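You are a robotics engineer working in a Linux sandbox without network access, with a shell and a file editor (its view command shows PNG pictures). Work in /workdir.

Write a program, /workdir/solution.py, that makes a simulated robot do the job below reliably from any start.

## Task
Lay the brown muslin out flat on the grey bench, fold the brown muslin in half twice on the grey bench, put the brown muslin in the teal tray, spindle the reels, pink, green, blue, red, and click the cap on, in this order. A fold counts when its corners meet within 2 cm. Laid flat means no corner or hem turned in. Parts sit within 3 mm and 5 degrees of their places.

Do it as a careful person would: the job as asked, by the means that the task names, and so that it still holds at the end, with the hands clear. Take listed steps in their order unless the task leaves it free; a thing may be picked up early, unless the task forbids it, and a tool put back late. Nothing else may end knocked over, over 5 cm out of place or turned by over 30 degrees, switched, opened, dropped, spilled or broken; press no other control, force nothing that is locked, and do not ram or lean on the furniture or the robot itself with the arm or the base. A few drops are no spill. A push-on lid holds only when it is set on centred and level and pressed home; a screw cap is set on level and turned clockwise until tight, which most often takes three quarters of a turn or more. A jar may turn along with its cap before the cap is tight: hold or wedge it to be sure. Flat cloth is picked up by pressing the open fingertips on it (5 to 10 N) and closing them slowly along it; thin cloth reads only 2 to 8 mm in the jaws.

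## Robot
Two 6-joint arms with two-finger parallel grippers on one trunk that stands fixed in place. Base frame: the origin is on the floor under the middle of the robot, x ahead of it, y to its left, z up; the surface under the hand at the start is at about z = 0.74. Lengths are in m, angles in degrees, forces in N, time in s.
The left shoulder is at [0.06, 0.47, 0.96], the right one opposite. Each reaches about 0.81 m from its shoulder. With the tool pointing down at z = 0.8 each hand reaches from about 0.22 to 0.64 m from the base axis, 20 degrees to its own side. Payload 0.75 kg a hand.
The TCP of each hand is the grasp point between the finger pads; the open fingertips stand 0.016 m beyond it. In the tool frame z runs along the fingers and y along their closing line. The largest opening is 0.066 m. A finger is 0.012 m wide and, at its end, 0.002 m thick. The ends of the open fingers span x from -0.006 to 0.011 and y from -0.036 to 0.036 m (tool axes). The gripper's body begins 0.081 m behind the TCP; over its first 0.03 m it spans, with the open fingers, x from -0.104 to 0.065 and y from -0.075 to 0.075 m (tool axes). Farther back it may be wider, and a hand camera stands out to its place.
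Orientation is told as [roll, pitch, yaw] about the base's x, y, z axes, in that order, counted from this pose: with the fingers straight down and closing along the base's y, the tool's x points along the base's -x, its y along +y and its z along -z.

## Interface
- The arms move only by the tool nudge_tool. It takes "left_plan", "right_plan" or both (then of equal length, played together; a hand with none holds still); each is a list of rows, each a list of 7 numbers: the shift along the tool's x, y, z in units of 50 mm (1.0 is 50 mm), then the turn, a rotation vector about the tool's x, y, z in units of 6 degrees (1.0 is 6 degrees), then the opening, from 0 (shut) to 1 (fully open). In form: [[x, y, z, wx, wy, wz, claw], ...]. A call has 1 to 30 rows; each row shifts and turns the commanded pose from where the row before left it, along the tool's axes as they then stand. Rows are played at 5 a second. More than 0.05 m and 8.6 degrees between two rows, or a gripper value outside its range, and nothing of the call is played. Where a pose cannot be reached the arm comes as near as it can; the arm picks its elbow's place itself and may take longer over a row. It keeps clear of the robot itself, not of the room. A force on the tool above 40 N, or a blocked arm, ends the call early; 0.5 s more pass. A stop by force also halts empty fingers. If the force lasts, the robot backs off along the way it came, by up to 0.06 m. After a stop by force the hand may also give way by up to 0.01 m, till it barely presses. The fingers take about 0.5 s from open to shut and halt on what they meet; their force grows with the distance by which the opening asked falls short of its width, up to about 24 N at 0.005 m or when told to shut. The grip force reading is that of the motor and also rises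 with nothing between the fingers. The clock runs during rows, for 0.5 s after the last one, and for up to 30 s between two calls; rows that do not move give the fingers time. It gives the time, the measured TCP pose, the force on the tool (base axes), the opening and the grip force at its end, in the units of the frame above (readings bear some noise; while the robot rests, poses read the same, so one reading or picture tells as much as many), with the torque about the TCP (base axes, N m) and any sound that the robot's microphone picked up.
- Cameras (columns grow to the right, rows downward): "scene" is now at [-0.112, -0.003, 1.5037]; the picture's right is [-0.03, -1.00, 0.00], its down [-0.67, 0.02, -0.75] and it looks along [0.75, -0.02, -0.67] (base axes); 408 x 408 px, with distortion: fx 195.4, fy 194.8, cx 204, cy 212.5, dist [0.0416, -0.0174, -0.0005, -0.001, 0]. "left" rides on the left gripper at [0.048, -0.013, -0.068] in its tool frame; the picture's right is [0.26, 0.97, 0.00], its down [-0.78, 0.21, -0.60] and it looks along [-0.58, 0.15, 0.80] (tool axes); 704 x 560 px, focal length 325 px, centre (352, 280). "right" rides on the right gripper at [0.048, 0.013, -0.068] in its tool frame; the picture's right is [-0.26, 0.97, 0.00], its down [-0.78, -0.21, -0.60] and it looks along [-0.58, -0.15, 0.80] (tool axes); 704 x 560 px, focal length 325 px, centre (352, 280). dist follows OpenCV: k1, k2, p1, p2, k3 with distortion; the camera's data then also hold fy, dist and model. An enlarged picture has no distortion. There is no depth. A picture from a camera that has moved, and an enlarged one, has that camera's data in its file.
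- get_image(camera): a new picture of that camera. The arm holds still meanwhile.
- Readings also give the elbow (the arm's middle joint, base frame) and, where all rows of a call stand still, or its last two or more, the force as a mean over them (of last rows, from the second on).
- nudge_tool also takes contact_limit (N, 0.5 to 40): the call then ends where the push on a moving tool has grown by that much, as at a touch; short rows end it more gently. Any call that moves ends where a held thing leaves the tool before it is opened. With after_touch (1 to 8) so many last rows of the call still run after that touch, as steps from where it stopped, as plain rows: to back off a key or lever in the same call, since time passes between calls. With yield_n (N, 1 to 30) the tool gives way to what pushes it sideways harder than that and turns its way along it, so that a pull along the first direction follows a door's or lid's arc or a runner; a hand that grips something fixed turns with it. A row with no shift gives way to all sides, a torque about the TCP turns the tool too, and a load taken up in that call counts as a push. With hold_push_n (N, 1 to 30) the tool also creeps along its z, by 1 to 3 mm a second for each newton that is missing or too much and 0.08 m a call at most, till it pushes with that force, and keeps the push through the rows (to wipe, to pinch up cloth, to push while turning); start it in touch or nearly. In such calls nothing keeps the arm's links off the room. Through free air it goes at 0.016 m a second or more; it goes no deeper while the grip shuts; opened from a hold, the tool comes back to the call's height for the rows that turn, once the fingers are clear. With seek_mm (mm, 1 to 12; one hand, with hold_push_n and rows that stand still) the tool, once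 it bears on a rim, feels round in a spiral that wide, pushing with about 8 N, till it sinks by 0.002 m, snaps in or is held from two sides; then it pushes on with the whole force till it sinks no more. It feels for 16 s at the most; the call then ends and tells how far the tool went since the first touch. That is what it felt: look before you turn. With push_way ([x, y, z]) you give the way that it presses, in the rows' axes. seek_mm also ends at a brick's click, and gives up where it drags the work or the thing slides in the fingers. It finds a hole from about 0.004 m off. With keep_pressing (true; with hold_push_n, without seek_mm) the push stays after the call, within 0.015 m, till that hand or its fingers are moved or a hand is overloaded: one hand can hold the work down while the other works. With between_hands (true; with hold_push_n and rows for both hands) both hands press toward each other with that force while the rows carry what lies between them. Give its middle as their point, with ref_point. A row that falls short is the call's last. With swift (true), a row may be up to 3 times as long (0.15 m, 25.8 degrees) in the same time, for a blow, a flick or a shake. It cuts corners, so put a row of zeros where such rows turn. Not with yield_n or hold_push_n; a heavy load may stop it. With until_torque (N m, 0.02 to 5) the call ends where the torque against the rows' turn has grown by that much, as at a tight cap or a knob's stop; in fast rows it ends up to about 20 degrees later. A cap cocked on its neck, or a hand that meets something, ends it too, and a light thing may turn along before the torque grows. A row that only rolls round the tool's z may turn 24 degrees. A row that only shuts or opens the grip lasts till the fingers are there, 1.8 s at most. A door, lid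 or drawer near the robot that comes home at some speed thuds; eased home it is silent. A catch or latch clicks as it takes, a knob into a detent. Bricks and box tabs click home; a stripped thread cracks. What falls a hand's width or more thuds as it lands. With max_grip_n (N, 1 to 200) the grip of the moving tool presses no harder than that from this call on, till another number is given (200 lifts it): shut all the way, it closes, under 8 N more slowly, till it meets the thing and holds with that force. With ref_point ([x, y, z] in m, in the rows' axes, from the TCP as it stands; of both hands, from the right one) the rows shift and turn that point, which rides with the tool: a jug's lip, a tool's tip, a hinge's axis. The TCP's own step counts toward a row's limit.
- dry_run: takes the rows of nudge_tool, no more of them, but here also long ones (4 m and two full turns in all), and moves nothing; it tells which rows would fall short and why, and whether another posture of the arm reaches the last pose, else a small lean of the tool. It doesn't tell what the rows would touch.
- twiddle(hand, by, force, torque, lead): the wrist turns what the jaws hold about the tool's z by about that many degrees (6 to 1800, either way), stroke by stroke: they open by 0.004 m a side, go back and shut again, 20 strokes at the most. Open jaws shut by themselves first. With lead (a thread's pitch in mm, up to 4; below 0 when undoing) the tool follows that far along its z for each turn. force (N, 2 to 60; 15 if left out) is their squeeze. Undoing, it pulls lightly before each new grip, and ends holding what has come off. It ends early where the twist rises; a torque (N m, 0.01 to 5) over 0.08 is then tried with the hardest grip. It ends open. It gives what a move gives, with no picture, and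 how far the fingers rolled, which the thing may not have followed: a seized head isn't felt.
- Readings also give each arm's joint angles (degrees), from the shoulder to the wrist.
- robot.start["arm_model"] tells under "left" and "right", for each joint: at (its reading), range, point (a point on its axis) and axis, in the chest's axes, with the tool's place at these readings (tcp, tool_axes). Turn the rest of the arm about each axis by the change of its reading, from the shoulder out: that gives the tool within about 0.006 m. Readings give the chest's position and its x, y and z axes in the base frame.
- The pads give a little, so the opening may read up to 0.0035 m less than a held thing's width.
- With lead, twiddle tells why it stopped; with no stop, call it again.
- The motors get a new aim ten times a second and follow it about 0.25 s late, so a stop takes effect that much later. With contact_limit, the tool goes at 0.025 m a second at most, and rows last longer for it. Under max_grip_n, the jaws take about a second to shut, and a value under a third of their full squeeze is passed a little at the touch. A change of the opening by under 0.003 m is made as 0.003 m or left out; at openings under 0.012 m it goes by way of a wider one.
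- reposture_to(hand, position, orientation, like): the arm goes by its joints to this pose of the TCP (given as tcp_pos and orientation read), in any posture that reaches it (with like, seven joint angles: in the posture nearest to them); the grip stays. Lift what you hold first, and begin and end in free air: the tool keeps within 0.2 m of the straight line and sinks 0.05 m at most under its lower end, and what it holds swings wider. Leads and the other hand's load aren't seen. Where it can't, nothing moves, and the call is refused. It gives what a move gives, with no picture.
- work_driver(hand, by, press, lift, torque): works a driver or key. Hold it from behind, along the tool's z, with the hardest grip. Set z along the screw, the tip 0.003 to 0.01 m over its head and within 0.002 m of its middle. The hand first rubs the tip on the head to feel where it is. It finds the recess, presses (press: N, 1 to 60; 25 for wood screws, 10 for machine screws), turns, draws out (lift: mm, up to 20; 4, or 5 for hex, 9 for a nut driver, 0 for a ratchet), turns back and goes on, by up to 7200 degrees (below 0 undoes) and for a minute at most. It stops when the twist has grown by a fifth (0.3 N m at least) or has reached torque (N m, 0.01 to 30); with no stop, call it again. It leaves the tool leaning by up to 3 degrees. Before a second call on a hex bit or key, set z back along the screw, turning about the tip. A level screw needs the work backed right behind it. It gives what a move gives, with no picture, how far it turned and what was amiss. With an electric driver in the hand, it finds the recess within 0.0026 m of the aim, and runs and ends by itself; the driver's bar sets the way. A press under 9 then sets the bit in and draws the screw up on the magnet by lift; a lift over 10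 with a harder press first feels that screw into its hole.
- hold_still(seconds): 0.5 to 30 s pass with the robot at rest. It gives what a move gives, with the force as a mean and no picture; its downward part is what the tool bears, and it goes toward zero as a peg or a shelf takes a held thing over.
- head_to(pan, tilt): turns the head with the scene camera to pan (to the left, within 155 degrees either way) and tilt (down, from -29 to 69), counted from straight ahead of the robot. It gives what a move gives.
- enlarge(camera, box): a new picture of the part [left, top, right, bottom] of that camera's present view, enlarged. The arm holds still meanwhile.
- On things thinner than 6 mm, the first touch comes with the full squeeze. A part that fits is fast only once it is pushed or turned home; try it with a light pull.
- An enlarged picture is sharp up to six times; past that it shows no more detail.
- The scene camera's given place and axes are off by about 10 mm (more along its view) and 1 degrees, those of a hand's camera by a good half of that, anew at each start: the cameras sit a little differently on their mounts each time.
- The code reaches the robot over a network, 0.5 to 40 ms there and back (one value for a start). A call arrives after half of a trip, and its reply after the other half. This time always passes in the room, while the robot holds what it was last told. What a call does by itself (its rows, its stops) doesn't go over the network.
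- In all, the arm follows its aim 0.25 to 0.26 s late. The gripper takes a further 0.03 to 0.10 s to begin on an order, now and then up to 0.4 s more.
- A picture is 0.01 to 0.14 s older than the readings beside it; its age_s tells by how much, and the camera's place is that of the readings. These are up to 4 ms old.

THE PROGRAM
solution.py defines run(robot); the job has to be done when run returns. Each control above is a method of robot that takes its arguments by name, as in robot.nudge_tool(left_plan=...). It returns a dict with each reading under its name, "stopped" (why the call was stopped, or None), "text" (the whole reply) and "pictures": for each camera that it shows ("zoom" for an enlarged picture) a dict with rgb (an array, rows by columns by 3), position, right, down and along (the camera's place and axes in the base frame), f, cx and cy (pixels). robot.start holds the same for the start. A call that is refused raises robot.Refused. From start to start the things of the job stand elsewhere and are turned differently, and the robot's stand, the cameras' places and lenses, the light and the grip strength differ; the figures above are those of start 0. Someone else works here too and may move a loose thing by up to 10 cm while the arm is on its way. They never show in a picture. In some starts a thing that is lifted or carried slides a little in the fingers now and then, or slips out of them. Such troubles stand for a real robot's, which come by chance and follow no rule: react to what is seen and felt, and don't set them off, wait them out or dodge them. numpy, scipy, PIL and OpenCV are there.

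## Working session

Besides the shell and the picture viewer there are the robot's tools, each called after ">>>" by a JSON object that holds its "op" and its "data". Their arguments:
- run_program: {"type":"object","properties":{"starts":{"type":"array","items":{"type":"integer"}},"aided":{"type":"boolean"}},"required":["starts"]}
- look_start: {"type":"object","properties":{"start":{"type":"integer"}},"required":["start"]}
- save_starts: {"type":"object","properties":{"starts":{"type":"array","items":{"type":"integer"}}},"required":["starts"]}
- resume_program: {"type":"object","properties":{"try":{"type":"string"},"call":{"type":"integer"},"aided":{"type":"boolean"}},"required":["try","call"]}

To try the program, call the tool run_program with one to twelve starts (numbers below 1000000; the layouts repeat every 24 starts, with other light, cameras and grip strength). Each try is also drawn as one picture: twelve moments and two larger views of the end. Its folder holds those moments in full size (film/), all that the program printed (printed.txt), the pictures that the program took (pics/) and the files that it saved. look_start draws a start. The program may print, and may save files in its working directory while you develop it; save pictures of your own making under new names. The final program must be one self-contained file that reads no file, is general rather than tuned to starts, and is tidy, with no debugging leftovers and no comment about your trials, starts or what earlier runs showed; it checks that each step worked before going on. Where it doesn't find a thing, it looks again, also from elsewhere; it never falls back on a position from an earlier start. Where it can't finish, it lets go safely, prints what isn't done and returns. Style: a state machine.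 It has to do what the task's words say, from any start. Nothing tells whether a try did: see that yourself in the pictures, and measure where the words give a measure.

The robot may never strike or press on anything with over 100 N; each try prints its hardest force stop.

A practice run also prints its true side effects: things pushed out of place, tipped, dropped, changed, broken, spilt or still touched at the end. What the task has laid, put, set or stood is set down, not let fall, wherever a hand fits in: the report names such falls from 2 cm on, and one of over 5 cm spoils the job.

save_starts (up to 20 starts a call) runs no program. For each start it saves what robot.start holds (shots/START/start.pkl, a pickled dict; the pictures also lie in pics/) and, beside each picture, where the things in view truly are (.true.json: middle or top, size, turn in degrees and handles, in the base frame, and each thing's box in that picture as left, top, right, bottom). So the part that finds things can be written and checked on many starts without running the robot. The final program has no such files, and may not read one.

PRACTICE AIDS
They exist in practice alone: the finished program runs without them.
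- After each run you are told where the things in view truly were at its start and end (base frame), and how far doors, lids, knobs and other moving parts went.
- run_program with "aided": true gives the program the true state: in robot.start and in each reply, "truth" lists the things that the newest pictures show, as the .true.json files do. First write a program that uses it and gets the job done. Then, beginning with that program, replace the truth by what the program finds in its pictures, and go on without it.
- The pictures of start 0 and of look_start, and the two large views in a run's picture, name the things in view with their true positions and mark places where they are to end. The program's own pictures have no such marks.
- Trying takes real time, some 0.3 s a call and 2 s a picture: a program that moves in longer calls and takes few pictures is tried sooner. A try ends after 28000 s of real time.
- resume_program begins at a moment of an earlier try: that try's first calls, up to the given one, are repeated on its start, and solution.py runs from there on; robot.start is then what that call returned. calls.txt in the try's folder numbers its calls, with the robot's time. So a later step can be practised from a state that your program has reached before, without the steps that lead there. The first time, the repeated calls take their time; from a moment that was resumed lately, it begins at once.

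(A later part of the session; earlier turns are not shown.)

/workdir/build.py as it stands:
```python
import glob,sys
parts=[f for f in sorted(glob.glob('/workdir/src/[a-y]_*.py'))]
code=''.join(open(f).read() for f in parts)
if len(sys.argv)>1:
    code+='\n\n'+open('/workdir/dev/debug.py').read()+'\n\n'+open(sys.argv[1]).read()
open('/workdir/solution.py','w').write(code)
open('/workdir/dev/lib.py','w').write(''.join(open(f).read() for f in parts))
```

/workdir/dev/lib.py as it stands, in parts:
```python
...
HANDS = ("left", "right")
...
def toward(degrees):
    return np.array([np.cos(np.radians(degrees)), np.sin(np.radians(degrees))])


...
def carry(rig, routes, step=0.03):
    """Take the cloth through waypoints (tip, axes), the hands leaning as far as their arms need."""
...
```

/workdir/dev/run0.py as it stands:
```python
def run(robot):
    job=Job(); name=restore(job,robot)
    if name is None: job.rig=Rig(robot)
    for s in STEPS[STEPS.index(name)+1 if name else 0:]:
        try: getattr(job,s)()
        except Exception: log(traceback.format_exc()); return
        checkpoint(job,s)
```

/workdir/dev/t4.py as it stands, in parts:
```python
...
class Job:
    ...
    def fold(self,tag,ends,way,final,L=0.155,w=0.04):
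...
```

>>> {"op": "resume_program", "data": {"try": "014_start14", "call": 136, "aided": true}}

```text
start 14: the program ran to its end; ended at 261 s after 40 calls; force stops 0; side effects: ck tray was pushed out of place; picture: runs/023_start14/film.png
truly, at the start (base frame, m): brown muslin middle [0.536, 0.073, 0.763], its own corners [[0.502, 0.062, 0.741], [0.557, -0.037, 0.756], [0.5, 0.121, 0.789], [0.489, 0.205, 0.746]], 18% lying open; grey bench top [0.68, 0.035, 0.74], turned -90.0 degrees; tray top [0.434, 0.324, 0.745], turned -90.0 degrees; pink lace reel middle [0.422, -0.282, 0.76], turned -176.0 degrees; green lace reel middle [0.311, -0.159, 0.756], turned -144.0 degrees; blue lace reel middle [0.392, -0.385, 0.756], turned -86.0 degrees; red lace reel middle [0.314, -0.298, 0.758], turned -81.0 degrees; wooden end cap middle [0.47, -0.183, 0.757], turned -60.0 degrees; small project board middle [0.47, -0.27, 0.744], turned -90.0 degrees; reel spindle middle [0.56, -0.245, 0.805], turned -90.0 degrees; teal tray middle [0.434, 0.324, 0.755], turned -90.0 degrees
truly, at the end (base frame, m): brown muslin middle [0.404, 0.093, 0.742], its own corners [[0.446, -0.068, 0.751], [0.489, -0.082, 0.742], [0.469, 0.27, 0.741], [0.418, 0.264, 0.755]], 46% lying open; grey bench top [0.68, 0.035, 0.74], turned -90.0 degrees; tray top [0.418, 0.573, 0.745], turned -89.0 degrees; pink lace reel middle [0.422, -0.282, 0.76], turned -176.0 degrees; green lace reel middle [0.311, -0.159, 0.756], turned -144.0 degrees; blue lace reel middle [0.392, -0.385, 0.756], turned -86.0 degrees; red lace reel middle [0.314, -0.298, 0.758], turned -81.0 degrees; wooden end cap middle [0.47, -0.183, 0.757], turned -60.0 degrees; teal tray middle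 [0.418, 0.573, 0.755], turned -89.0 degrees; small project board middle [0.47, -0.27, 0.744], turned -90.0 degrees; reel spindle middle [0.56, -0.245, 0.805], turned -90.0 degrees; yellow t-shirt middle [0.643, 0.549, 0.772], its own corners (two of the hem, then the upper outer ends) [[0.564, 0.545, 0.741], [0.636, 0.553, 0.741], [0.692, 0.451, 0.741], [0.588, 0.626, 0.741]], the middle of its top edge [0.727, 0.527, 0.745], 20% lying open
```

```bash
cd /workdir; R=runs/023_start14; grep -v '^$' $R/log.txt | cut -c1-250; ./m 5 320 $R/f1_{d,r}right.png $R/f1_{d,r}left.png $R/s1[67]*.png $R/f2?_right?.png $R/f2_{d,r}right.png $R/f2?_left?.png $R/f2_{d,r}left.png $R/f2_b*.png $R/f2_d.png $R/s2*.png
```

```text
restore /workdir/runs/015_start14/ck_0136_end.pkl 0.0002
f1a left [0.304, 0.242] -45 0
   [142 t228.9] left tip[0.3013, 0.2435, 0.743] lean0 F[0.8, -0.5, 0.1] w0.0559 grip 0.0 [[0.0, 0.0, 0.0], [0.0, 0.0, 0.0], [0.0, 0.0, 0.0], [0.0, 0.0, 0.0]]
   [144 t231.4] left tip[0.3012, 0.2454, 0.7429] lean1 F[0.2, 1.3, 7.8] w0.0144 grip 0.4 [[-4.0, 2.0, 0.0], [-1.0, -0.0, 0.0], [1.0, -1.0, 0.0], [2.0, -1.0, 2.0]]
   [147 t233.9] left tip[0.3, 0.2477, 0.7633] lean1 F[0.6, 0.3, -3.2] w0.0014 grip 29.4 [[-9.0, 7.0, 0.0], [-5.0, 5.0, 0.0], [-4.0, 4.0, 0.0], [-0.0, 4.0, 20.0]]
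f1a right [0.305, -0.073] 45 0
   [154 t241.4] right tip[0.3034, -0.0729, 0.7431] lean0 F[-0.7, 0.2, 2.4] w0.0557 grip 0.2 [[0.0, 0.0, 0.0], [0.0, 0.0, 0.0], [0.0, 0.0, 0.0], [0.0, 0.0, 0.0]]
   [156 t244.1] right tip[0.2993, -0.0709, 0.7429] lean0 F[-3.6, -3.0, 9.2] w0.0139 grip 0.2 [[5.0, 3.0, 0.0], [-6.0, -2.0, 0.0], [0.0, -1.0, 0.0], [0.0, 0.0, 0.0]]
   [159 t246.6] right tip[0.2982, -0.0736, 0.7567] lean1 F[0.6, 2.8, -2.4] w0.0016 grip 29.3 [[-0.0, 5.0, 19.0], [-11.0, -3.0, 0.0], [0.0, -2.0, 0.0], [0.0, 0.0, 0.0]]
f1_b [[0.26, -0.082, 0.942], [0.49, -0.081, 0.742], [0.471, 0.271, 0.741], [0.257, 0.253, 0.947]] [0.0014, 0.0016] [[0.264, 0.242, 0.938], [0.267, -0.076, 0.938]]
goal left [0.435, 0.262]
goal right [0.454, -0.072]
f1_d [[0.446, -0.074, 0.761], [0.49, -0.081, 0.741], [0.47, 0.271, 0.741], [0.428, 0.268, 0.761]] [0.0014, 0.0016] [[0.435, 0.258, 0.753], [0.453, -0.066, 0.757]]
s174 corners [[0.448, -0.067, 0.751], [0.491, -0.081, 0.742], [0.47, 0.271, 0.741], [0.419, 0.265, 0.755]] open 0.46 top 0.76 area 0.47
== checkpoint 174 fold1 261.0
Traceback (most recent call last):
  File "solution.py", line 1312, in run
    try: getattr(job,s)()
         ~~~~~~~~~~~~~~^^
  File "solution.py", line 1305, in fold2
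    G={'left':self.grab('f2','left',lambda C:a,toward(45),-135,d=0.02,w=0.06),'right':self.grab('f2','right',lambda C:(C[0]+C[1])/2,toward(135),135,d=0.019,w=0.062)}
              ~~~~~~~~~^^^^^^^^^^^^^^^^^^^^^^^^^^^^^^^^^^^^^^^^^^^^^^^^^^^^^^
  File "solution.py", line 1280, in grab
    G=self.straddle(f'{tag}{"abcd"[n]}',h,where(tcorners(self)),inward,yaw,**k)
  File "solution.py", line 1266, in straddle
    R=rig.arms[h].level_grip(at_height(spot,BENCH_Z),yaw); P=bench_pose(spot,R); log(tag,h,f3(spot),yaw,round(lean_of(R)))
                                                             ~~~~~~~~~~^^^^^^^^
  File "solution.py", line 931, in bench_pose
    return tip_pose(at_height(spot, BENCH_Z + 0.002 + rise + tip_clearance(axes)), axes)
                                                             ~~~~~~~~~~~~~^^^^^^
  File "solution.py", line 903, in tip_clearance
    return FINGERTIP_HALF_WIDTH * abs(axes[2, 0])
                                      ~~~~^^^^^^
TypeError: 'NoneType' object is not subscriptable
```

View /workdir/view/a.png

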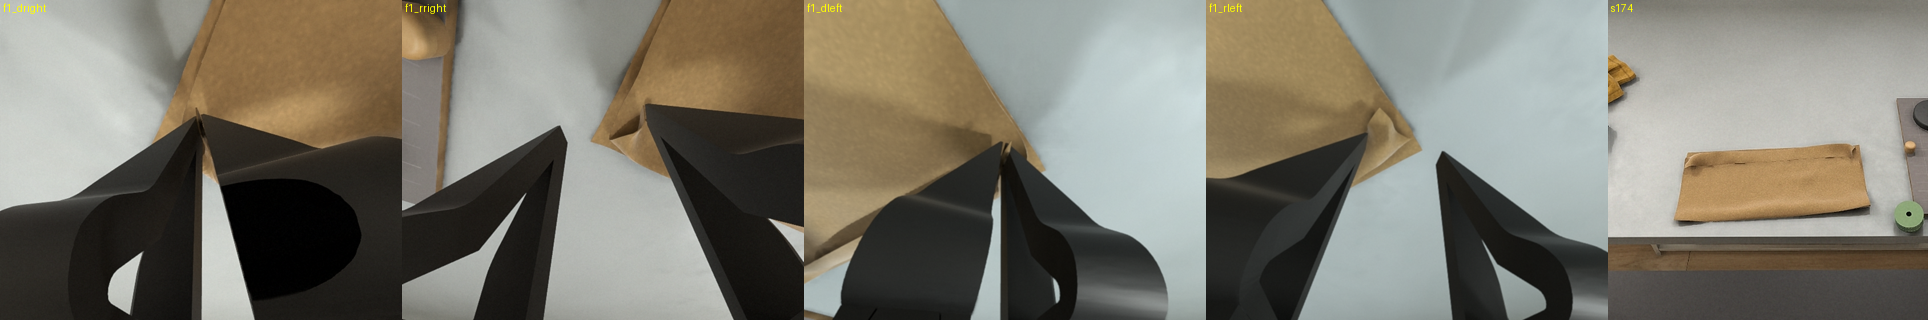

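```bash
cd /workdir && python - <<'E'
s=open('dev/fold.body').read()
s=s.replace("((0.25,0.8*lift),(0.5,0.55*lift),(0.75,0.3*lift),(0.92,0.028),(1,0.012))","((0.2,0.7*lift),(0.45,0.4*lift),(0.7,0.2*lift),(0.88,0.026),(1,0.02))")
s=s.replace("        carry(rig,{h:routes[h][-1:] for h in HANDS},step=0.018)\n","")
s=s.replace("toward(45),-135,d=0.02","toward(45),-100,d=0.02")
open('dev/fold.body','w').write(s)
E
cat dev/job0.py dev/fold.body dev/t5.body dev/run0.py > dev/t5.py && python build.py dev/t5.py
```

```text
(no output)
```

>>> {"op": "resume_program", "data": {"try": "014_start14", "call": 136, "aided": true}}

```text
start 14: the program ran to its end; ended at 323 s after 110 calls; force stops 0; side effects: ck tray was pushed out of place; ck muslin is still touched; picture: runs/024_start14/film.png
truly, at the start (base frame, m): brown muslin middle [0.536, 0.073, 0.763], its own corners [[0.502, 0.062, 0.741], [0.557, -0.037, 0.756], [0.5, 0.121, 0.789], [0.489, 0.205, 0.746]], 18% lying open; grey bench top [0.68, 0.035, 0.74], turned -90.0 degrees; tray top [0.434, 0.324, 0.745], turned -90.0 degrees; pink lace reel middle [0.422, -0.282, 0.76], turned -176.0 degrees; green lace reel middle [0.311, -0.159, 0.756], turned -144.0 degrees; blue lace reel middle [0.392, -0.385, 0.756], turned -86.0 degrees; red lace reel middle [0.314, -0.298, 0.758], turned -81.0 degrees; wooden end cap middle [0.47, -0.183, 0.757], turned -60.0 degrees; small project board middle [0.47, -0.27, 0.744], turned -90.0 degrees; reel spindle middle [0.56, -0.245, 0.805], turned -90.0 degrees; teal tray middle [0.434, 0.324, 0.755], turned -90.0 degrees
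truly, at the end (base frame, m): brown muslin middle [0.4, 0.075, 0.744], its own corners [[0.487, -0.106, 0.744], [0.462, -0.103, 0.741], [0.469, 0.254, 0.741], [0.497, 0.245, 0.753]], 49% lying open; grey bench top [0.68, 0.035, 0.74], turned -90.0 degrees; tray top [0.418, 0.573, 0.745], turned -89.0 degrees; pink lace reel middle [0.422, -0.282, 0.76], turned -176.0 degrees; green lace reel middle [0.311, -0.159, 0.756], turned -144.0 degrees; blue lace reel middle [0.392, -0.385, 0.756], turned -86.0 degrees; red lace reel middle [0.314, -0.298, 0.758], turned -81.0 degrees; small project board middle [0.47, -0.27, 0.744], turned -90.0 degrees; reel spindle middle [0.56, -0.245, 0.805], turned -90.0 degrees
```

```bash
cd /workdir; R=runs/024_start14; grep -v '^$' $R/log.txt | tail -n +10 | cut -c1-250; ./m 5 320 $R/f1_{d,r}right.png $R/f1_{d,r}left.png $R/s1[67]*.png $R/f2?_right?.png $R/f2_{d,r}right.png $R/f2?_left?.png $R/f2_{d,r}left.png $R/f2_b*.png $R/f2_d.png $R/s2*.png
```

```text
f1_b [[0.256, -0.087, 0.936], [0.489, -0.09, 0.742], [0.472, 0.263, 0.741], [0.255, 0.251, 0.946]] [0.0015, 0.002] [[0.263, 0.239, 0.938], [0.267, -0.075, 0.938]]
goal left [0.436, 0.254]
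goal right [0.453, -0.081]
f1_d [[0.441, -0.082, 0.773], [0.49, -0.091, 0.741], [0.471, 0.263, 0.741], [0.427, 0.256, 0.777]] [0.0014, 0.002] [[0.434, 0.245, 0.769], [0.451, -0.07, 0.775]]
s173 corners [[0.515, -0.082, 0.749], [0.49, -0.091, 0.741], [0.471, 0.263, 0.741], [0.5, 0.255, 0.753]] open 0.51 top 0.756 area 0.52
== checkpoint 173 fold1 260.5
f2a left [0.345, -0.084] -100 12
   [181 t269.6] left tip[0.3462, -0.0836, 0.7439] lean12 F[-2.9, 2.5, 6.7] w0.0604 grip 0.1 [[0.0, 0.0, 0.0], [0.0, 0.0, 0.0], [0.0, 0.0, 0.0], [0.0, 0.0, 0.0]]
   [183 t272.3] left tip[0.35, -0.0809, 0.7438] lean12 F[0.7, -0.1, 5.4] w0.0142 grip 0.3 [[-21.0, -18.0, -3.0], [-23.0, -9.0, 0.0], [-1.0, -6.0, 0.0], [-1.0, -7.0, 0.0]]
   [186 t279.2] left tip[0.3465, -0.0772, 0.7518] lean11 F[3.4, -6.0, -1.5] w0.0022 grip 29.3 [[-26.0, -22.0, -5.0], [-27.0, -11.0, 0.0], [-1.0, -8.0, 0.0], [-2.0, -9.0, 0.0]]
f2a right [0.462, -0.09] 135 0
   [196 t289.4] right tip[0.4444, -0.1381, 0.8732] lean0 F[-3.3, -2.6, 0.0] w0.062 grip 0.1 [[0.0, 0.0, 0.0], [0.0, 0.0, 0.0], [0.0, 0.0, 0.0], [0.0, 0.0, 0.0]]
   [198 t291.1] right tip[0.4457, -0.1365, 0.8707] lean0 F[0.6, 0.6, 0.2] w0.014 grip 0.0 [[0.0, 0.0, 0.0], [0.0, 0.0, 0.0], [0.0, 0.0, 0.0], [0.0, 0.0, 0.0]]
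   [201 t293.4] right tip[0.4462, -0.1371, 0.8865] lean1 F[0.0, 1.0, -3.1] w0.0 grip 22.3 [[0.0, 0.0, 0.0], [0.0, 0.0, 0.0], [0.0, 0.0, 0.0], [0.0, 0.0, 0.0]]
f2b right [0.463, -0.09] 135 0
   [211 t299.6] right tip[0.4535, -0.1202, 0.8901] lean1 F[-2.8, -1.9, 1.0] w0.0621 grip 0.0 [[0.0, 0.0, 0.0], [0.0, 0.0, 0.0], [0.0, 0.0, 0.0], [0.0, 0.0, 0.0]]
   [213 t300.9] right tip[0.4547, -0.1186, 0.8898] lean1 F[-1.2, -0.7, 0.9] w0.0142 grip 0.0 [[0.0, 0.0, 0.0], [0.0, 0.0, 0.0], [0.0, 0.0, 0.0], [0.0, 0.0, 0.0]]
   [216 t303.2] right tip[0.4542, -0.1199, 0.9059] lean1 F[1.0, -0.7, -1.9] w0.0 grip 21.9 [[0.0, 0.0, 0.0], [0.0, 0.0, 0.0], [0.0, 0.0, 0.0], [0.0, 0.0, 0.0]]
f2c right [0.463, -0.09] 135 0
   [226 t309.6] right tip[0.4616, -0.103, 0.8929] lean2 F[-2.3, -2.4, 0.9] w0.0619 grip 0.0 [[0.0, 0.0, 0.0], [0.0, 0.0, 0.0], [0.0, 0.0, 0.0], [0.0, 0.0, 0.0]]
   [228 t310.8] right tip[0.4631, -0.1016, 0.8927] lean2 F[0.2, -1.3, 0.6] w0.0139 grip 0.0 [[0.0, 0.0, 0.0], [0.0, 0.0, 0.0], [0.0, 0.0, 0.0], [0.0, 0.0, 0.0]]
   [231 t313.1] right tip[0.4628, -0.1017, 0.9097] lean1 F[0.0, -0.9, -2.0] w0.0 grip 22.6 [[0.0, -1.0, 0.0], [0.0, 0.0, 0.0], [0.0, 0.0, 0.0], [0.0, 0.0, 0.0]]
f2d right [0.463, -0.09] 135 0
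   [241 t319.8] right tip[0.4647, -0.0942, 0.8962] lean2 F[-1.1, -1.2, 0.1] w0.062 grip 0.1 [[0.0, 0.0, 0.0], [0.0, 0.0, 0.0], [0.0, 0.0, 0.0], [0.0, 0.0, 0.0]]
   [243 t321.0] right tip[0.4645, -0.0931, 0.8953] lean2 F[-1.3, -1.1, 0.6] w0.03 grip 0.0 [[0.0, 0.0, 0.0], [0.0, 0.0, 0.0], [0.0, 0.0, 0.0], [0.0, 0.0, 0.0]]
   [246 t323.3] right tip[0.4651, -0.0937, 0.9132] lean2 F[-0.2, -0.9, -1.6] w0.0 grip 22.5 [[0.0, 0.0, 0.0], [0.0, 0.0, 0.0], [0.0, 0.0, 0.0], [0.0, 0.0, 0.0]]
Traceback (most recent call last):
  File "solution.py", line 1311, in run
    try: getattr(job,s)()
         ~~~~~~~~~~~~~~^^
  File "solution.py", line 1305, in fold2
    self.over('f2',G,{'right':lambda C:(C[2]+C[3])[:2]/2,'left':lambda C:(C[2]+C[3])[:2]/2+b-tip(45)},toward(90),0.2,{h:np.array([G[h][0][0],self.yr-0.03]) for h in HANDS})
                                                                                                                                  ~~~~^^^
TypeError: 'NoneType' object is not subscriptable
```

View /workdir/view/a.png

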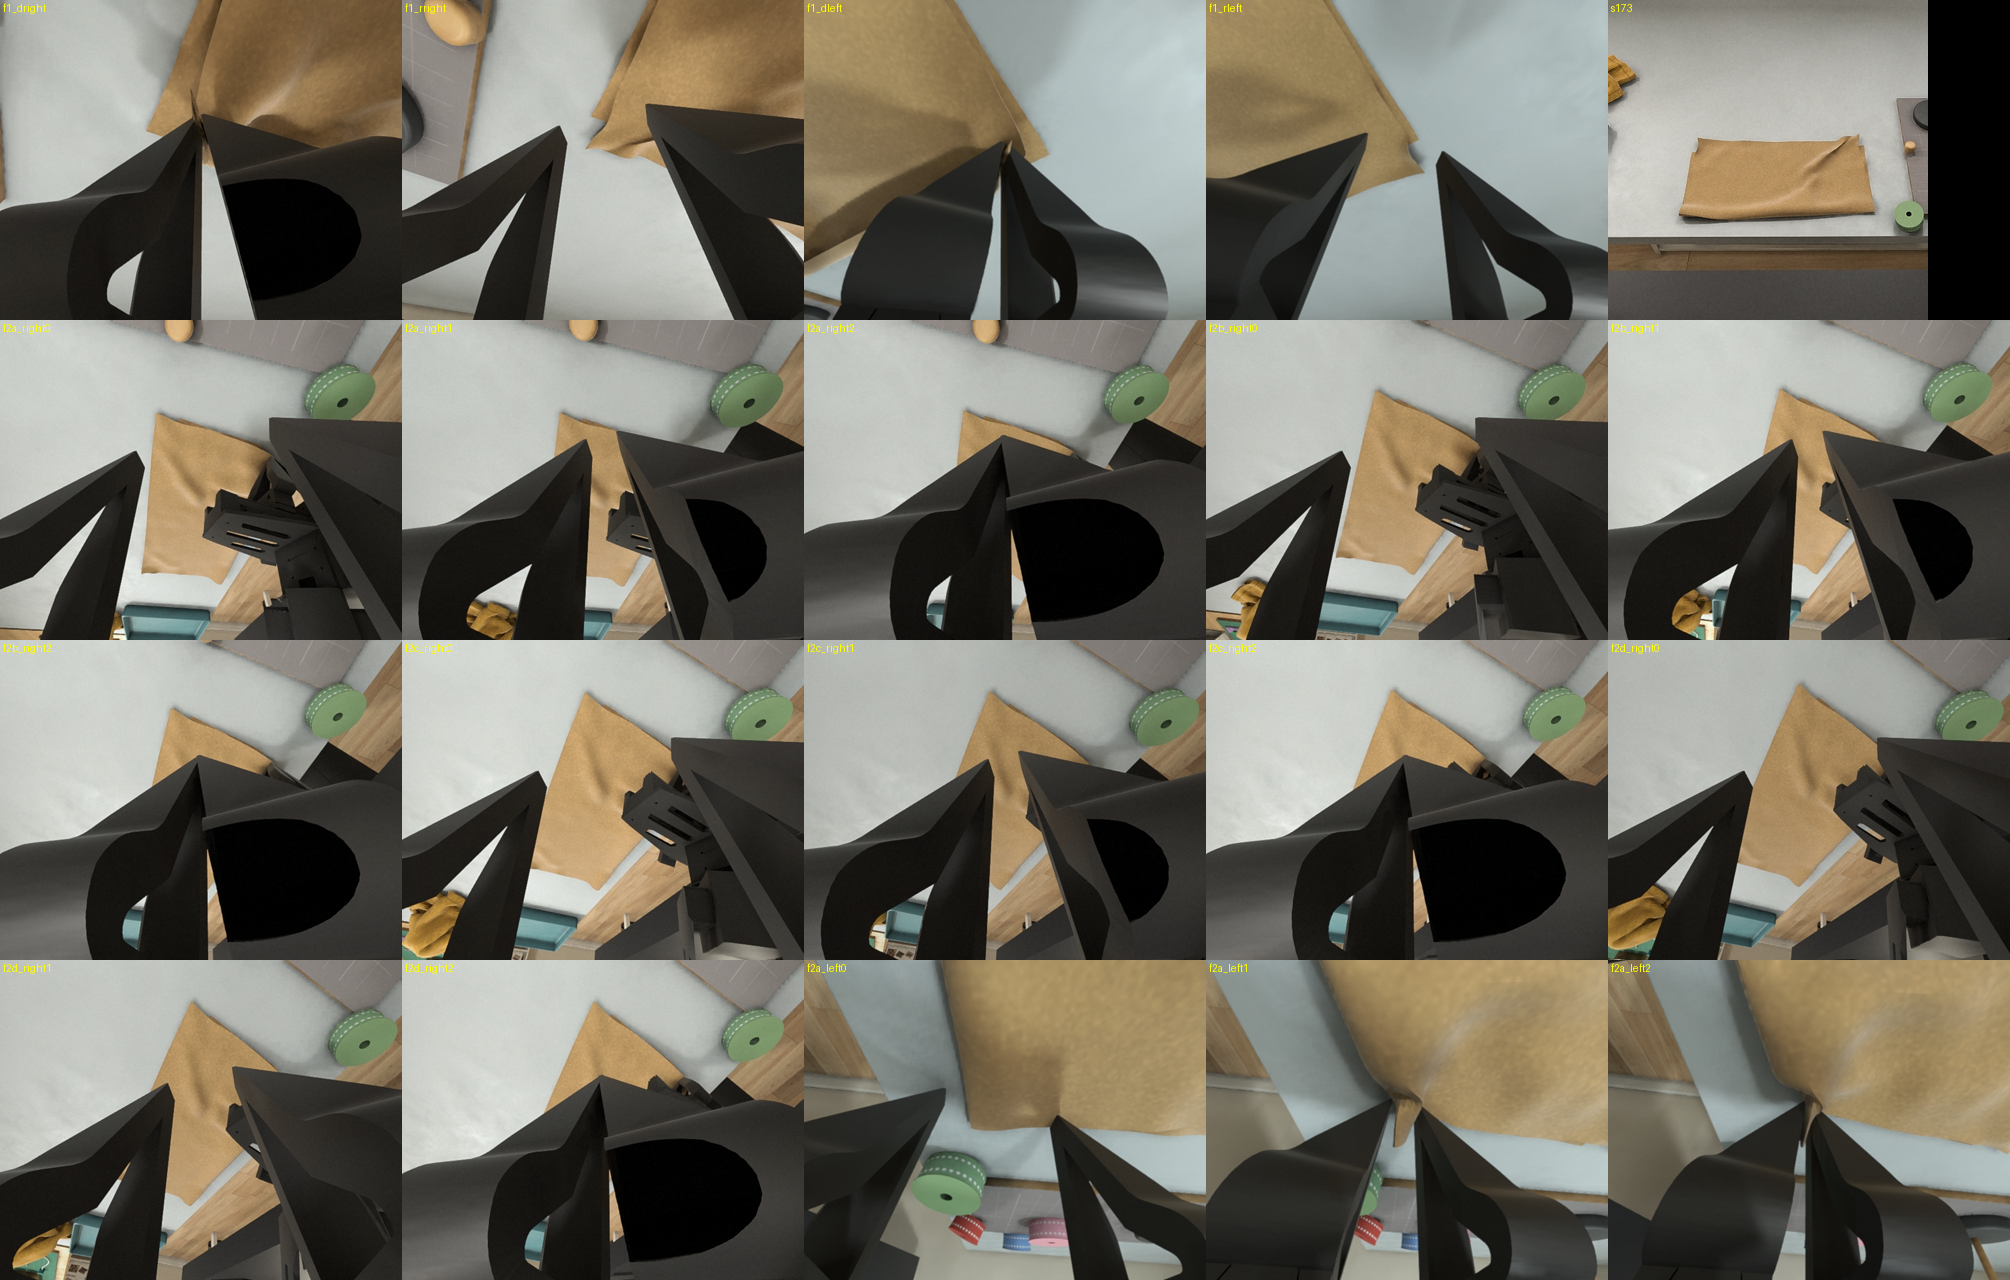

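```bash
cd /workdir && ls && wc -l src/* dev/*.py dev/*.body && cat src/a_geometry.py src/b_rig.py
```

```text
build.py
dev
m
pics
runs
shots
solution.py
src
start0
view
   290 src/a_geometry.py
   123 src/b_rig.py
   260 src/c_vision.py
   218 src/d_calibration.py
   125 src/e_handling.py
   139 src/g_muslin.py
   100 dev/base.py
    20 dev/calo.py
    54 dev/debug.py
    46 dev/job0.py
    16 dev/kin.py
  1155 dev/lib.py
    15 dev/mont.py
     7 dev/run0.py
    15 dev/sheet.py
    66 dev/t1.py
    54 dev/t2.py
    80 dev/t3.py
    92 dev/t4.py
   100 dev/t5.py
    25 dev/t_cal.py
    46 dev/fold.body
    39 dev/t4.body
     1 dev/t5.body
  3086 total
"""Lay the muslin flat, fold it twice, put it in the tray, spindle the four reels and click the cap on."""
import copy
import itertools

import cv2
import numpy as np
from scipy.optimize import least_squares
from scipy.spatial.transform import Rotation

cv2.setNumThreads(1)

# ---------------------------------------------------------------- the robot and the things of the job

HANDS = ("left", "right")
OTHER = {"left": "right", "right": "left"}
SIDE = {"left": 1.0, "right": -1.0}
UP = np.array([0.0, 0.0, 1.0])
FINGERS_DOWN = np.diag([-1.0, 1.0, -1.0])
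FULL_OPENING = 0.066
ELBOW_ROOM = 0.045                              # how far sideways an elbow may swing behind its shoulder
FINGERTIP = np.array([0.0034, 0.0, 0.015])      # middle of the fingers' end, tool frame
FINGERTIP_HALF_WIDTH = 0.005
# Outline edges of the finger on the tool's +y side with the jaws shut: back, tip and inner edge.
FINGER_EDGES = np.array([[[0.00812, 0.00124, 0.0164], [0.01425, 0.01506, -0.0146]],
                         [[0.00800, -0.00005, 0.0153], [-0.00160, -0.00032, 0.0147]],
                         [[-0.00104, -0.00026, 0.0164], [-0.01607, 0.00395, -0.0246]]])

BENCH_Z = 0.74
BOARD_SIZE = np.array([0.30, 0.19])
BOARD_Z = BENCH_Z + 0.009
TRAY_SIZE, TRAY_HEIGHT, TRAY_FLOOR = 0.25, 0.03, 0.005
REEL_RADIUS = {"pink": 0.028, "green": 0.026, "blue": 0.024, "red": 0.022}   # in spindling order
REEL_HEIGHT = 0.022
CAP_RADIUS, CAP_HEIGHT = 0.011, 0.017
SPINDLE_HEIGHT, SPINDLE_FOOT_RADIUS = 0.112, 0.042
CLOTH_SIDE = 0.35


class Trouble(Exception):
    """A step did not work; the state machine decides how to go on."""


# ---------------------------------------------------------------- geometry

def norm(v):
    return float(np.linalg.norm(v))


def unit(v):
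    v = np.asarray(v, float)
    return v / np.maximum(np.linalg.norm(v, axis=-1, keepdims=True), 1e-12)


def perp(v):
    """A plane vector turned a quarter turn anticlockwise."""
    v = np.asarray(v, float)
    return np.stack([-v[..., 1], v[..., 0]], -1)


def heading(v):
    return float(np.degrees(np.arctan2(v[1], v[0])))


def toward(degrees):
    return np.array([np.cos(np.radians(degrees)), np.sin(np.radians(degrees))])


def wrap(degrees, period=360.0):
    return (degrees + period / 2) % period - period / 2


def at_height(xy, z):
    xy = np.asarray(xy, float)[..., :2]
    return np.concatenate([xy, np.broadcast_to(z, xy.shape[:-1])[..., None]], -1)


def turn(rotvec):
    return Rotation.from_rotvec(rotvec).as_matrix()


def rotvec_of(matrix):
    return Rotation.from_matrix(matrix).as_rotvec()


def angle_between(a, b):
    return float(np.degrees(np.arccos(np.clip(unit(a) @ unit(b), -1, 1))))


def turn_onto(a, b):
    """The shortest rotation that takes direction a to direction b."""
    return turn(unit(np.cross(a, b)) * np.radians(angle_between(a, b)))


def pointing(yaw, lean=0.0, lean_to=None):
    """Fingers down and turned by yaw, then leaned so that they point toward the heading lean_to."""
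    axis = at_height(-perp(toward(yaw if lean_to is None else lean_to)), 0.0)
    return turn(axis * np.radians(lean)) @ turn(UP * np.radians(yaw)) @ FINGERS_DOWN


def rectangle(centre, size, yaw):
    """The four corners, anticlockwise."""
    u = toward(yaw)
    half = np.array([[1, 1], [-1, 1], [-1, -1], [1, -1]]) * np.asarray(size) / 2
    return np.asarray(centre)[:2] + half @ np.array([u, perp(u)])


class View:
    """A pinhole picture with the camera's place in the base frame."""

    def __init__(self, picture):
        self.rgb = picture["rgb"]
        self.place = np.array(picture["position"], float)
        u, _, vt = np.linalg.svd(np.array([picture["right"], picture["down"], picture["along"]], float).T)
        self.axes = u @ vt
        self.focal = np.array([picture["f"], picture.get("fy", picture["f"])], float)
        self.centre = np.array([picture["cx"], picture["cy"]], float) - 0.5
        self.size = np.array(self.rgb.shape[1::-1])

    def moved(self, place, axes):
        view = copy.copy(self)
        view.place, view.axes = place, axes
        return view

    def depth(self, points):
        return (np.asarray(points) - self.place) @ self.axes[:, 2]

    def project(self, points):
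        local = (np.asarray(points, float) - self.place) @ self.axes
        return local[..., :2] / np.maximum(local[..., 2:], 1e-3) * self.focal + self.centre

    def sees(self, points, margin=2):
        uv = self.project(points)
        return (self.depth(points) > 0.02) & np.all((uv >= margin) & (uv <= self.size - 1 - margin), -1)

    def ray(self, uv):
        return unit(at_height((np.asarray(uv, float) - self.centre) / self.focal, 1.0) @ self.axes.T)

    def on_plane(self, uv, point, normal):
        ray = self.ray(uv)
        return self.place + ray * ((np.asarray(point) - self.place) @ normal / (ray @ normal))[..., None]

    def on_level(self, uv, z):
        return self.on_plane(uv, UP * z, UP)


def triangulate(views, pixels):
    """The point nearest to the rays through the pixels, and its largest distance from them."""
    across = [np.eye(3) - np.outer(v.ray(uv), v.ray(uv)) for v, uv in zip(views, pixels)]
    point = np.linalg.solve(sum(across), sum(a @ v.place for a, v in zip(across, views)))
    return point, max(norm(a @ (point - v.place)) for a, v in zip(across, views))


class Arm:
    """Reach of one arm, and the difference between its read and its true pose.

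    errors holds six joint offsets, the shift and tilt of the arm's base, and the shift and turn
    of the hand camera on its mount."""

    ERROR_SPREAD = np.r_[np.radians([1.2, 0.5, 0.5, 4.0, 2.0, 2.5]), [0.005] * 3, np.radians([0.3] * 2),
                         [0.007] * 3, np.radians([0.6] * 3)]
    JOINT_STIFFNESS = np.array([43.0, 200.0, 170.0, 10.0, 37.0, 10.0])      # N m per radian

    def __init__(self, hand, start):
        model = start["arm_model"][hand]
        points = np.array(model["point"]) + start["chest position"]
        self.shoulder = points[1]
        self.upper, self.fore = norm(points[3] - points[1]), norm(points[5] - points[3])
        self.hand = norm(np.array(model["tcp"]) + start["chest position"] - points[5])
        upper_lean = angle_between(points[3] - points[1], UP) * np.sign(
            (points[3] - points[1])[:2] @ (points[5] - points[1])[:2])
        self.upper_limit = upper_lean + model["range"][1][1] - model["at"][1]
        place, axes = read_pose(start, hand)
        camera = View(start["pictures"][hand])
        self.mount = axes.T @ (camera.place - place), axes.T @ camera.axes
        self.errors = np.zeros(len(self.ERROR_SPREAD))

    def joints(self, place, axes):
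        """Points and axes of the six joints for a pose, and how far it stays inside the arm's limits (degrees)."""
        wrist = place - self.hand * axes[:, 2]
        span = wrist - self.shoulder
        out = at_height(unit(span[:2]), 0.0)
        length = np.clip(norm(span), 0.05, self.upper + self.fore - 1e-6)
        bend = np.arccos(np.clip((self.upper ** 2 + length ** 2 - self.fore ** 2) / (2 * self.upper * length), -1, 1))
        lean = np.arctan2(norm(span[:2]), span[2]) - bend
        elbow = self.shoulder + self.upper * (np.sin(lean) * out + np.cos(lean) * UP)
        fore, pitch = unit(wrist - elbow), np.cross(UP, out)
        wrist_axis = unit(np.cross(fore, axes[:, 2]))
        wrist_bend = angle_between(fore, axes[:, 2])
        spare = min(np.degrees(bend) - 9, self.upper_limit - np.degrees(lean) - 2, wrist_bend - 10, 122 - wrist_bend,
                    100 - angle_between(pitch, wrist_axis), 168 - angle_between(wrist_axis, axes[:, 1]),
                    np.degrees(lean) + 20, 200 * (ELBOW_ROOM - abs(elbow[1] - self.shoulder[1]) * (lean < 0)))
        return (np.array([self.shoulder, self.shoulder, elbow, wrist, wrist, wrist]),
                np.array([UP, pitch, pitch, fore, wrist_axis, axes[:, 2]]), spare)

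    def error_motion(self, points, axes, errors):
        """Rotation and shift from read to true, for one or many postures."""
        rotation, shift = turn([errors[9], errors[10], 0.0]), errors[6:9]
        shift = shift + self.shoulder - rotation @ self.shoulder
        for k in range(6):
            joint, point = turn(axes[..., k, :] * errors[k]), points[..., k, :, None]
            shift = shift + (rotation @ (point - joint @ point))[..., 0]
            rotation = rotation @ joint
        return rotation, shift

    def true_pose(self, place, axes):
        rotation, shift = self.error_motion(*self.joints(place, axes)[:2], self.errors)
        return rotation @ place + shift, rotation @ axes

    def pose_to_read(self, place, axes):
        read = place, axes
        for _ in range(3):
            rotation, shift = self.error_motion(*self.joints(*read)[:2], self.errors)
            read = rotation.T @ (place - shift), rotation.T @ axes
        return read

    def camera_mount(self, errors=None):
        errors = self.errors if errors is None else errors
        return self.mount[0] + errors[11:14], self.mount[1] @ turn(errors[14:17])

    def spare(self, place, axes):
        return self.joints(*self.pose_to_read(place, axes))[2]

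    def pressing_pose(self, place, axes, force):
        """Where to send the soft arm so that it stays at this pose and bears on what it touches with that force."""
        points, ways, _ = self.joints(place, axes)
        levers = np.cross(ways, place + axes @ FINGERTIP - points)
        give = levers @ force / self.JOINT_STIFFNESS
        return place + give @ np.cross(ways, place - points), turn(give @ ways) @ axes

    def heading_to(self, place):
        return heading(np.asarray(place)[:2] - self.shoulder[:2])

    def reaches(self, tip, axes):
        place = tip - axes @ FINGERTIP
        return self.joints(place, axes)[2] > -8 and self.spare(place, axes) > 0

    def leaned_to_reach(self, tip, axes, most=90):
        """These axes, leaned away from the shoulder just far enough for the fingertips to reach tip, or None."""
        pivot = at_height(-perp(toward(self.heading_to(tip))), 0.0)
        for lean in range(0, most + 1, 3):
            leaned = turn(pivot * np.radians(lean)) @ axes
            if self.reaches(tip, leaned):
                return leaned
        return None

    def level_grip(self, tip, yaw, most=36):
        """The most upright axes of that yaw that put both fingertips level at tip, or None."""
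        if abs(wrap(yaw - self.heading_to(tip))) <= 125:
            for lean in range(0, most + 1, 3):
                if all(self.reaches(tip + UP * rise, pointing(yaw, lean)) for rise in (-0.015, 0.02)):
                    return pointing(yaw, lean)
        return None


def tip_pose(tip, axes):
    return np.asarray(tip, float) - axes @ FINGERTIP, axes


def lean_of(axes):
    return angle_between(axes[:, 2], -UP)


def yaw_of(axes):
    return heading(-perp(axes[:2, 1]))


def hand_points(hand, opening):
    """Points on the fingers, and on the body and camera of a hand, in its tool frame."""
    back = np.arange(0.0, 0.09, 0.008)
    fingers = [np.c_[x + slope * back, side * (opening / 2 + 0.002 + thick * back), 0.015 - back]
               for x, slope in ((-0.002, -0.37), (0.003, 0.0), (0.008, 0.2)) for side in (1, -1) for thick in (0.0, 0.45)]
    body = np.stack(np.meshgrid(np.linspace(-0.104, 0.065, 12), np.linspace(-0.075, 0.075, 11), [-0.081, -0.11, -0.14]), -1)
    lens = np.array([[0.26 * SIDE[hand], 0.97, 0.0], [-0.78, 0.21 * SIDE[hand], -0.6], [-0.58, 0.15 * SIDE[hand], 0.8]])
    cube = np.stack(np.meshgrid([-0.022, 0, 0.022], [-0.022, 0, 0.022], [0.0, -0.03]), -1).reshape(-1, 3) @ lens
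    return np.concatenate(fingers), np.r_[body.reshape(-1, 3), cube + [0.048, -0.013 * SIDE[hand], -0.068]]


def clearance(hand, pose, opening, posts):
    """The least distance from a hand to the posts (x, y, radius, top), and from its body to the bench."""
    fingers, body = (pose[0] + points @ pose[1].T for points in hand_points(hand, opening))
    points, least = np.r_[fingers, body], body[:, 2].min() - BENCH_Z
    for x, y, radius, top in posts:
        aside, above = np.hypot(points[:, 0] - x, points[:, 1] - y) - radius, points[:, 2] - top
        least = min(least, np.min(np.hypot(np.maximum(aside, 0), np.maximum(above, 0)) + np.minimum(np.maximum(aside, above), 0)))
    return least


def read_pose(reading, hand):
    axes = Rotation.from_euler("xyz", reading[hand + "_orientation"], degrees=True).as_matrix() @ FINGERS_DOWN
    return np.array(reading[hand + "_tcp_pos"], float), axes


# ---------------------------------------------------------------- moving and looking

class Rig:
    """The robot, spoken to in true base-frame poses."""

    def __init__(self, robot):
        self.robot = robot
        self.reading = dict(robot.start)
        self.arms = {h: Arm(h, robot.start) for h in HANDS}
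        self.aim = {h: read_pose(self.reading, h) for h in HANDS}
        self.jaws = {h: self.opening(h) for h in HANDS}
        self.scene_error = np.zeros(6)
        self.scene = None

    def call(self, control, **arguments):
        reply = getattr(self.robot, control)(**arguments)
        self.reading.update(reply)
        return reply

    def pose(self, hand):
        return self.arms[hand].true_pose(*read_pose(self.reading, hand))

    def tip(self, hand):
        place, axes = self.pose(hand)
        return place + axes @ FINGERTIP

    def opening(self, hand):
        return self.reading[hand + "_opening"]

    def force(self, hand):
        return np.array(self.reading[hand + "_contact_force"], float)

    def aimed_pose(self, hand):
        return self.arms[hand].true_pose(*self.aim[hand])

    def play(self, paths, pressing=False, **options):
        """Play equally long lists of (place, axes, opening); tells why the motion was stopped, if it was.

        Rows count from where the hand is, so that sag and friction are made up for. While it is
        pressing they count from where it was last sent."""
        plans = {}
        for hand, path in paths.items():
            place, axes = self.aim[hand]
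            plans[hand] = []
            for goal_place, goal_axes, opening in path:
                next_place, next_axes = self.arms[hand].pose_to_read(goal_place, goal_axes)
                row = [*(axes.T @ (next_place - place) / 0.05), *(np.degrees(rotvec_of(axes.T @ next_axes)) / 6),
                       min(max(opening / FULL_OPENING, 0.0), 1.0)]
                plans[hand].append([float(x) for x in row])
                place, axes = next_place, next_axes
            self.aim[hand], self.jaws[hand] = (place, axes), path[-1][2]
        stopped = None
        for first in range(0, len(next(iter(plans.values()))), 30):
            rows = {hand + "_plan": plan[first:first + 30] for hand, plan in plans.items()}
            stopped = self.call("nudge_tool", **rows, **options)["stopped"]
            if stopped:
                break
        if stopped or not pressing:
            for hand in paths:
                self.aim[hand] = read_pose(self.reading, hand)
        return stopped

    def follow(self, routes, step=0.035, opening=None, **options):
        """Move each hand through its list of (place, axes) waypoints, the hands in step with each other."""
        routes = {h: [self.aimed_pose(h)] + list(route) for h, route in routes.items()}
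        legs = [max(max(norm(r[i + 1][0] - r[i][0]) / step, norm(rotvec_of(r[i][1].T @ r[i + 1][1])) / 0.1, 0.05)
                    for r in routes.values()) for i in range(len(next(iter(routes.values()))) - 1)]
        count = int(np.ceil(sum(legs)))
        pace = np.r_[0.5, np.ones(count - 1), 0.5] if count > 1 else np.ones(1)
        progress = np.interp(np.cumsum(pace) / pace.sum() * sum(legs), np.r_[0, np.cumsum(legs)], range(len(legs) + 1))
        paths = {}
        for hand, route in routes.items():
            width = (opening or {}).get(hand, self.jaws[hand])
            paths[hand] = []
            for t in progress:
                i = min(int(t), len(legs) - 1)
                (p0, a0), (p1, a1) = route[i], route[i + 1]
                place, axes = p0 + (t - i) * (p1 - p0), a0 @ turn((t - i) * rotvec_of(a0.T @ a1))
                paths[hand].append((place, axes, width))
        return self.play(paths, **options)

    def move(self, goals, within=None, **options):
        """Move each hand straight to its (place, axes), and correct what is left until it is within that distance."""
        stopped = self.follow({h: [goal] for h, goal in goals.items()}, **options)
        for _ in range(4 if within else 0):
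            off = {h: [goal] for h, goal in goals.items() if norm(self.pose(h)[0] - goal[0]) > within}
            if stopped or not off:
                break
            stopped = self.follow(off)
        return stopped

    def set_jaws(self, openings, rows=1, **options):
        """Open or shut the jaws in so many rows without moving the hands."""
        plans = {h + "_plan": [[0.0] * 6 + [float(np.clip(w / FULL_OPENING, 0, 1))]
                               for w in np.linspace(self.jaws[h], width, rows + 1)[1:]] for h, width in openings.items()}
        self.jaws.update(openings)
        return self.call("nudge_tool", **plans, **options)["stopped"]

    def placed(self, camera, picture):
        """The picture as a View from where its camera truly is."""
        view = View(picture)
        if camera == "scene":
            return view.moved(view.place + self.scene_error[:3], turn(self.scene_error[3:]) @ view.axes)
        place, axes = self.pose(camera)
        offset, mount = self.arms[camera].camera_mount()
        return view.moved(place + axes @ offset, axes @ mount)

    def look(self, hand):
        return self.placed(hand, self.call("get_image", camera=hand)["pictures"][hand])

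    def enlarge(self, camera, whole, points, margin=0.0):
        """An enlarged picture of the part of the whole view that holds the points."""
        uv = whole.project(points).reshape(-1, 2)
        pad = margin * whole.focal[0] / float(np.min(whole.depth(points)))
        half = np.clip(np.max((np.ptp(uv, axis=0) / 2 + pad) / whole.size), 1 / 12, 0.5) * whole.size
        middle = np.clip((uv.min(0) + uv.max(0)) / 2, half, whole.size - half)
        box = [float(x) for x in np.r_[middle - half, middle + half]]
        return self.placed(camera, self.call("enlarge", camera=camera, box=box)["pictures"]["zoom"])

    def scene_view(self, points, margin=0.0):
        return self.enlarge("scene", self.scene, points, margin)
```

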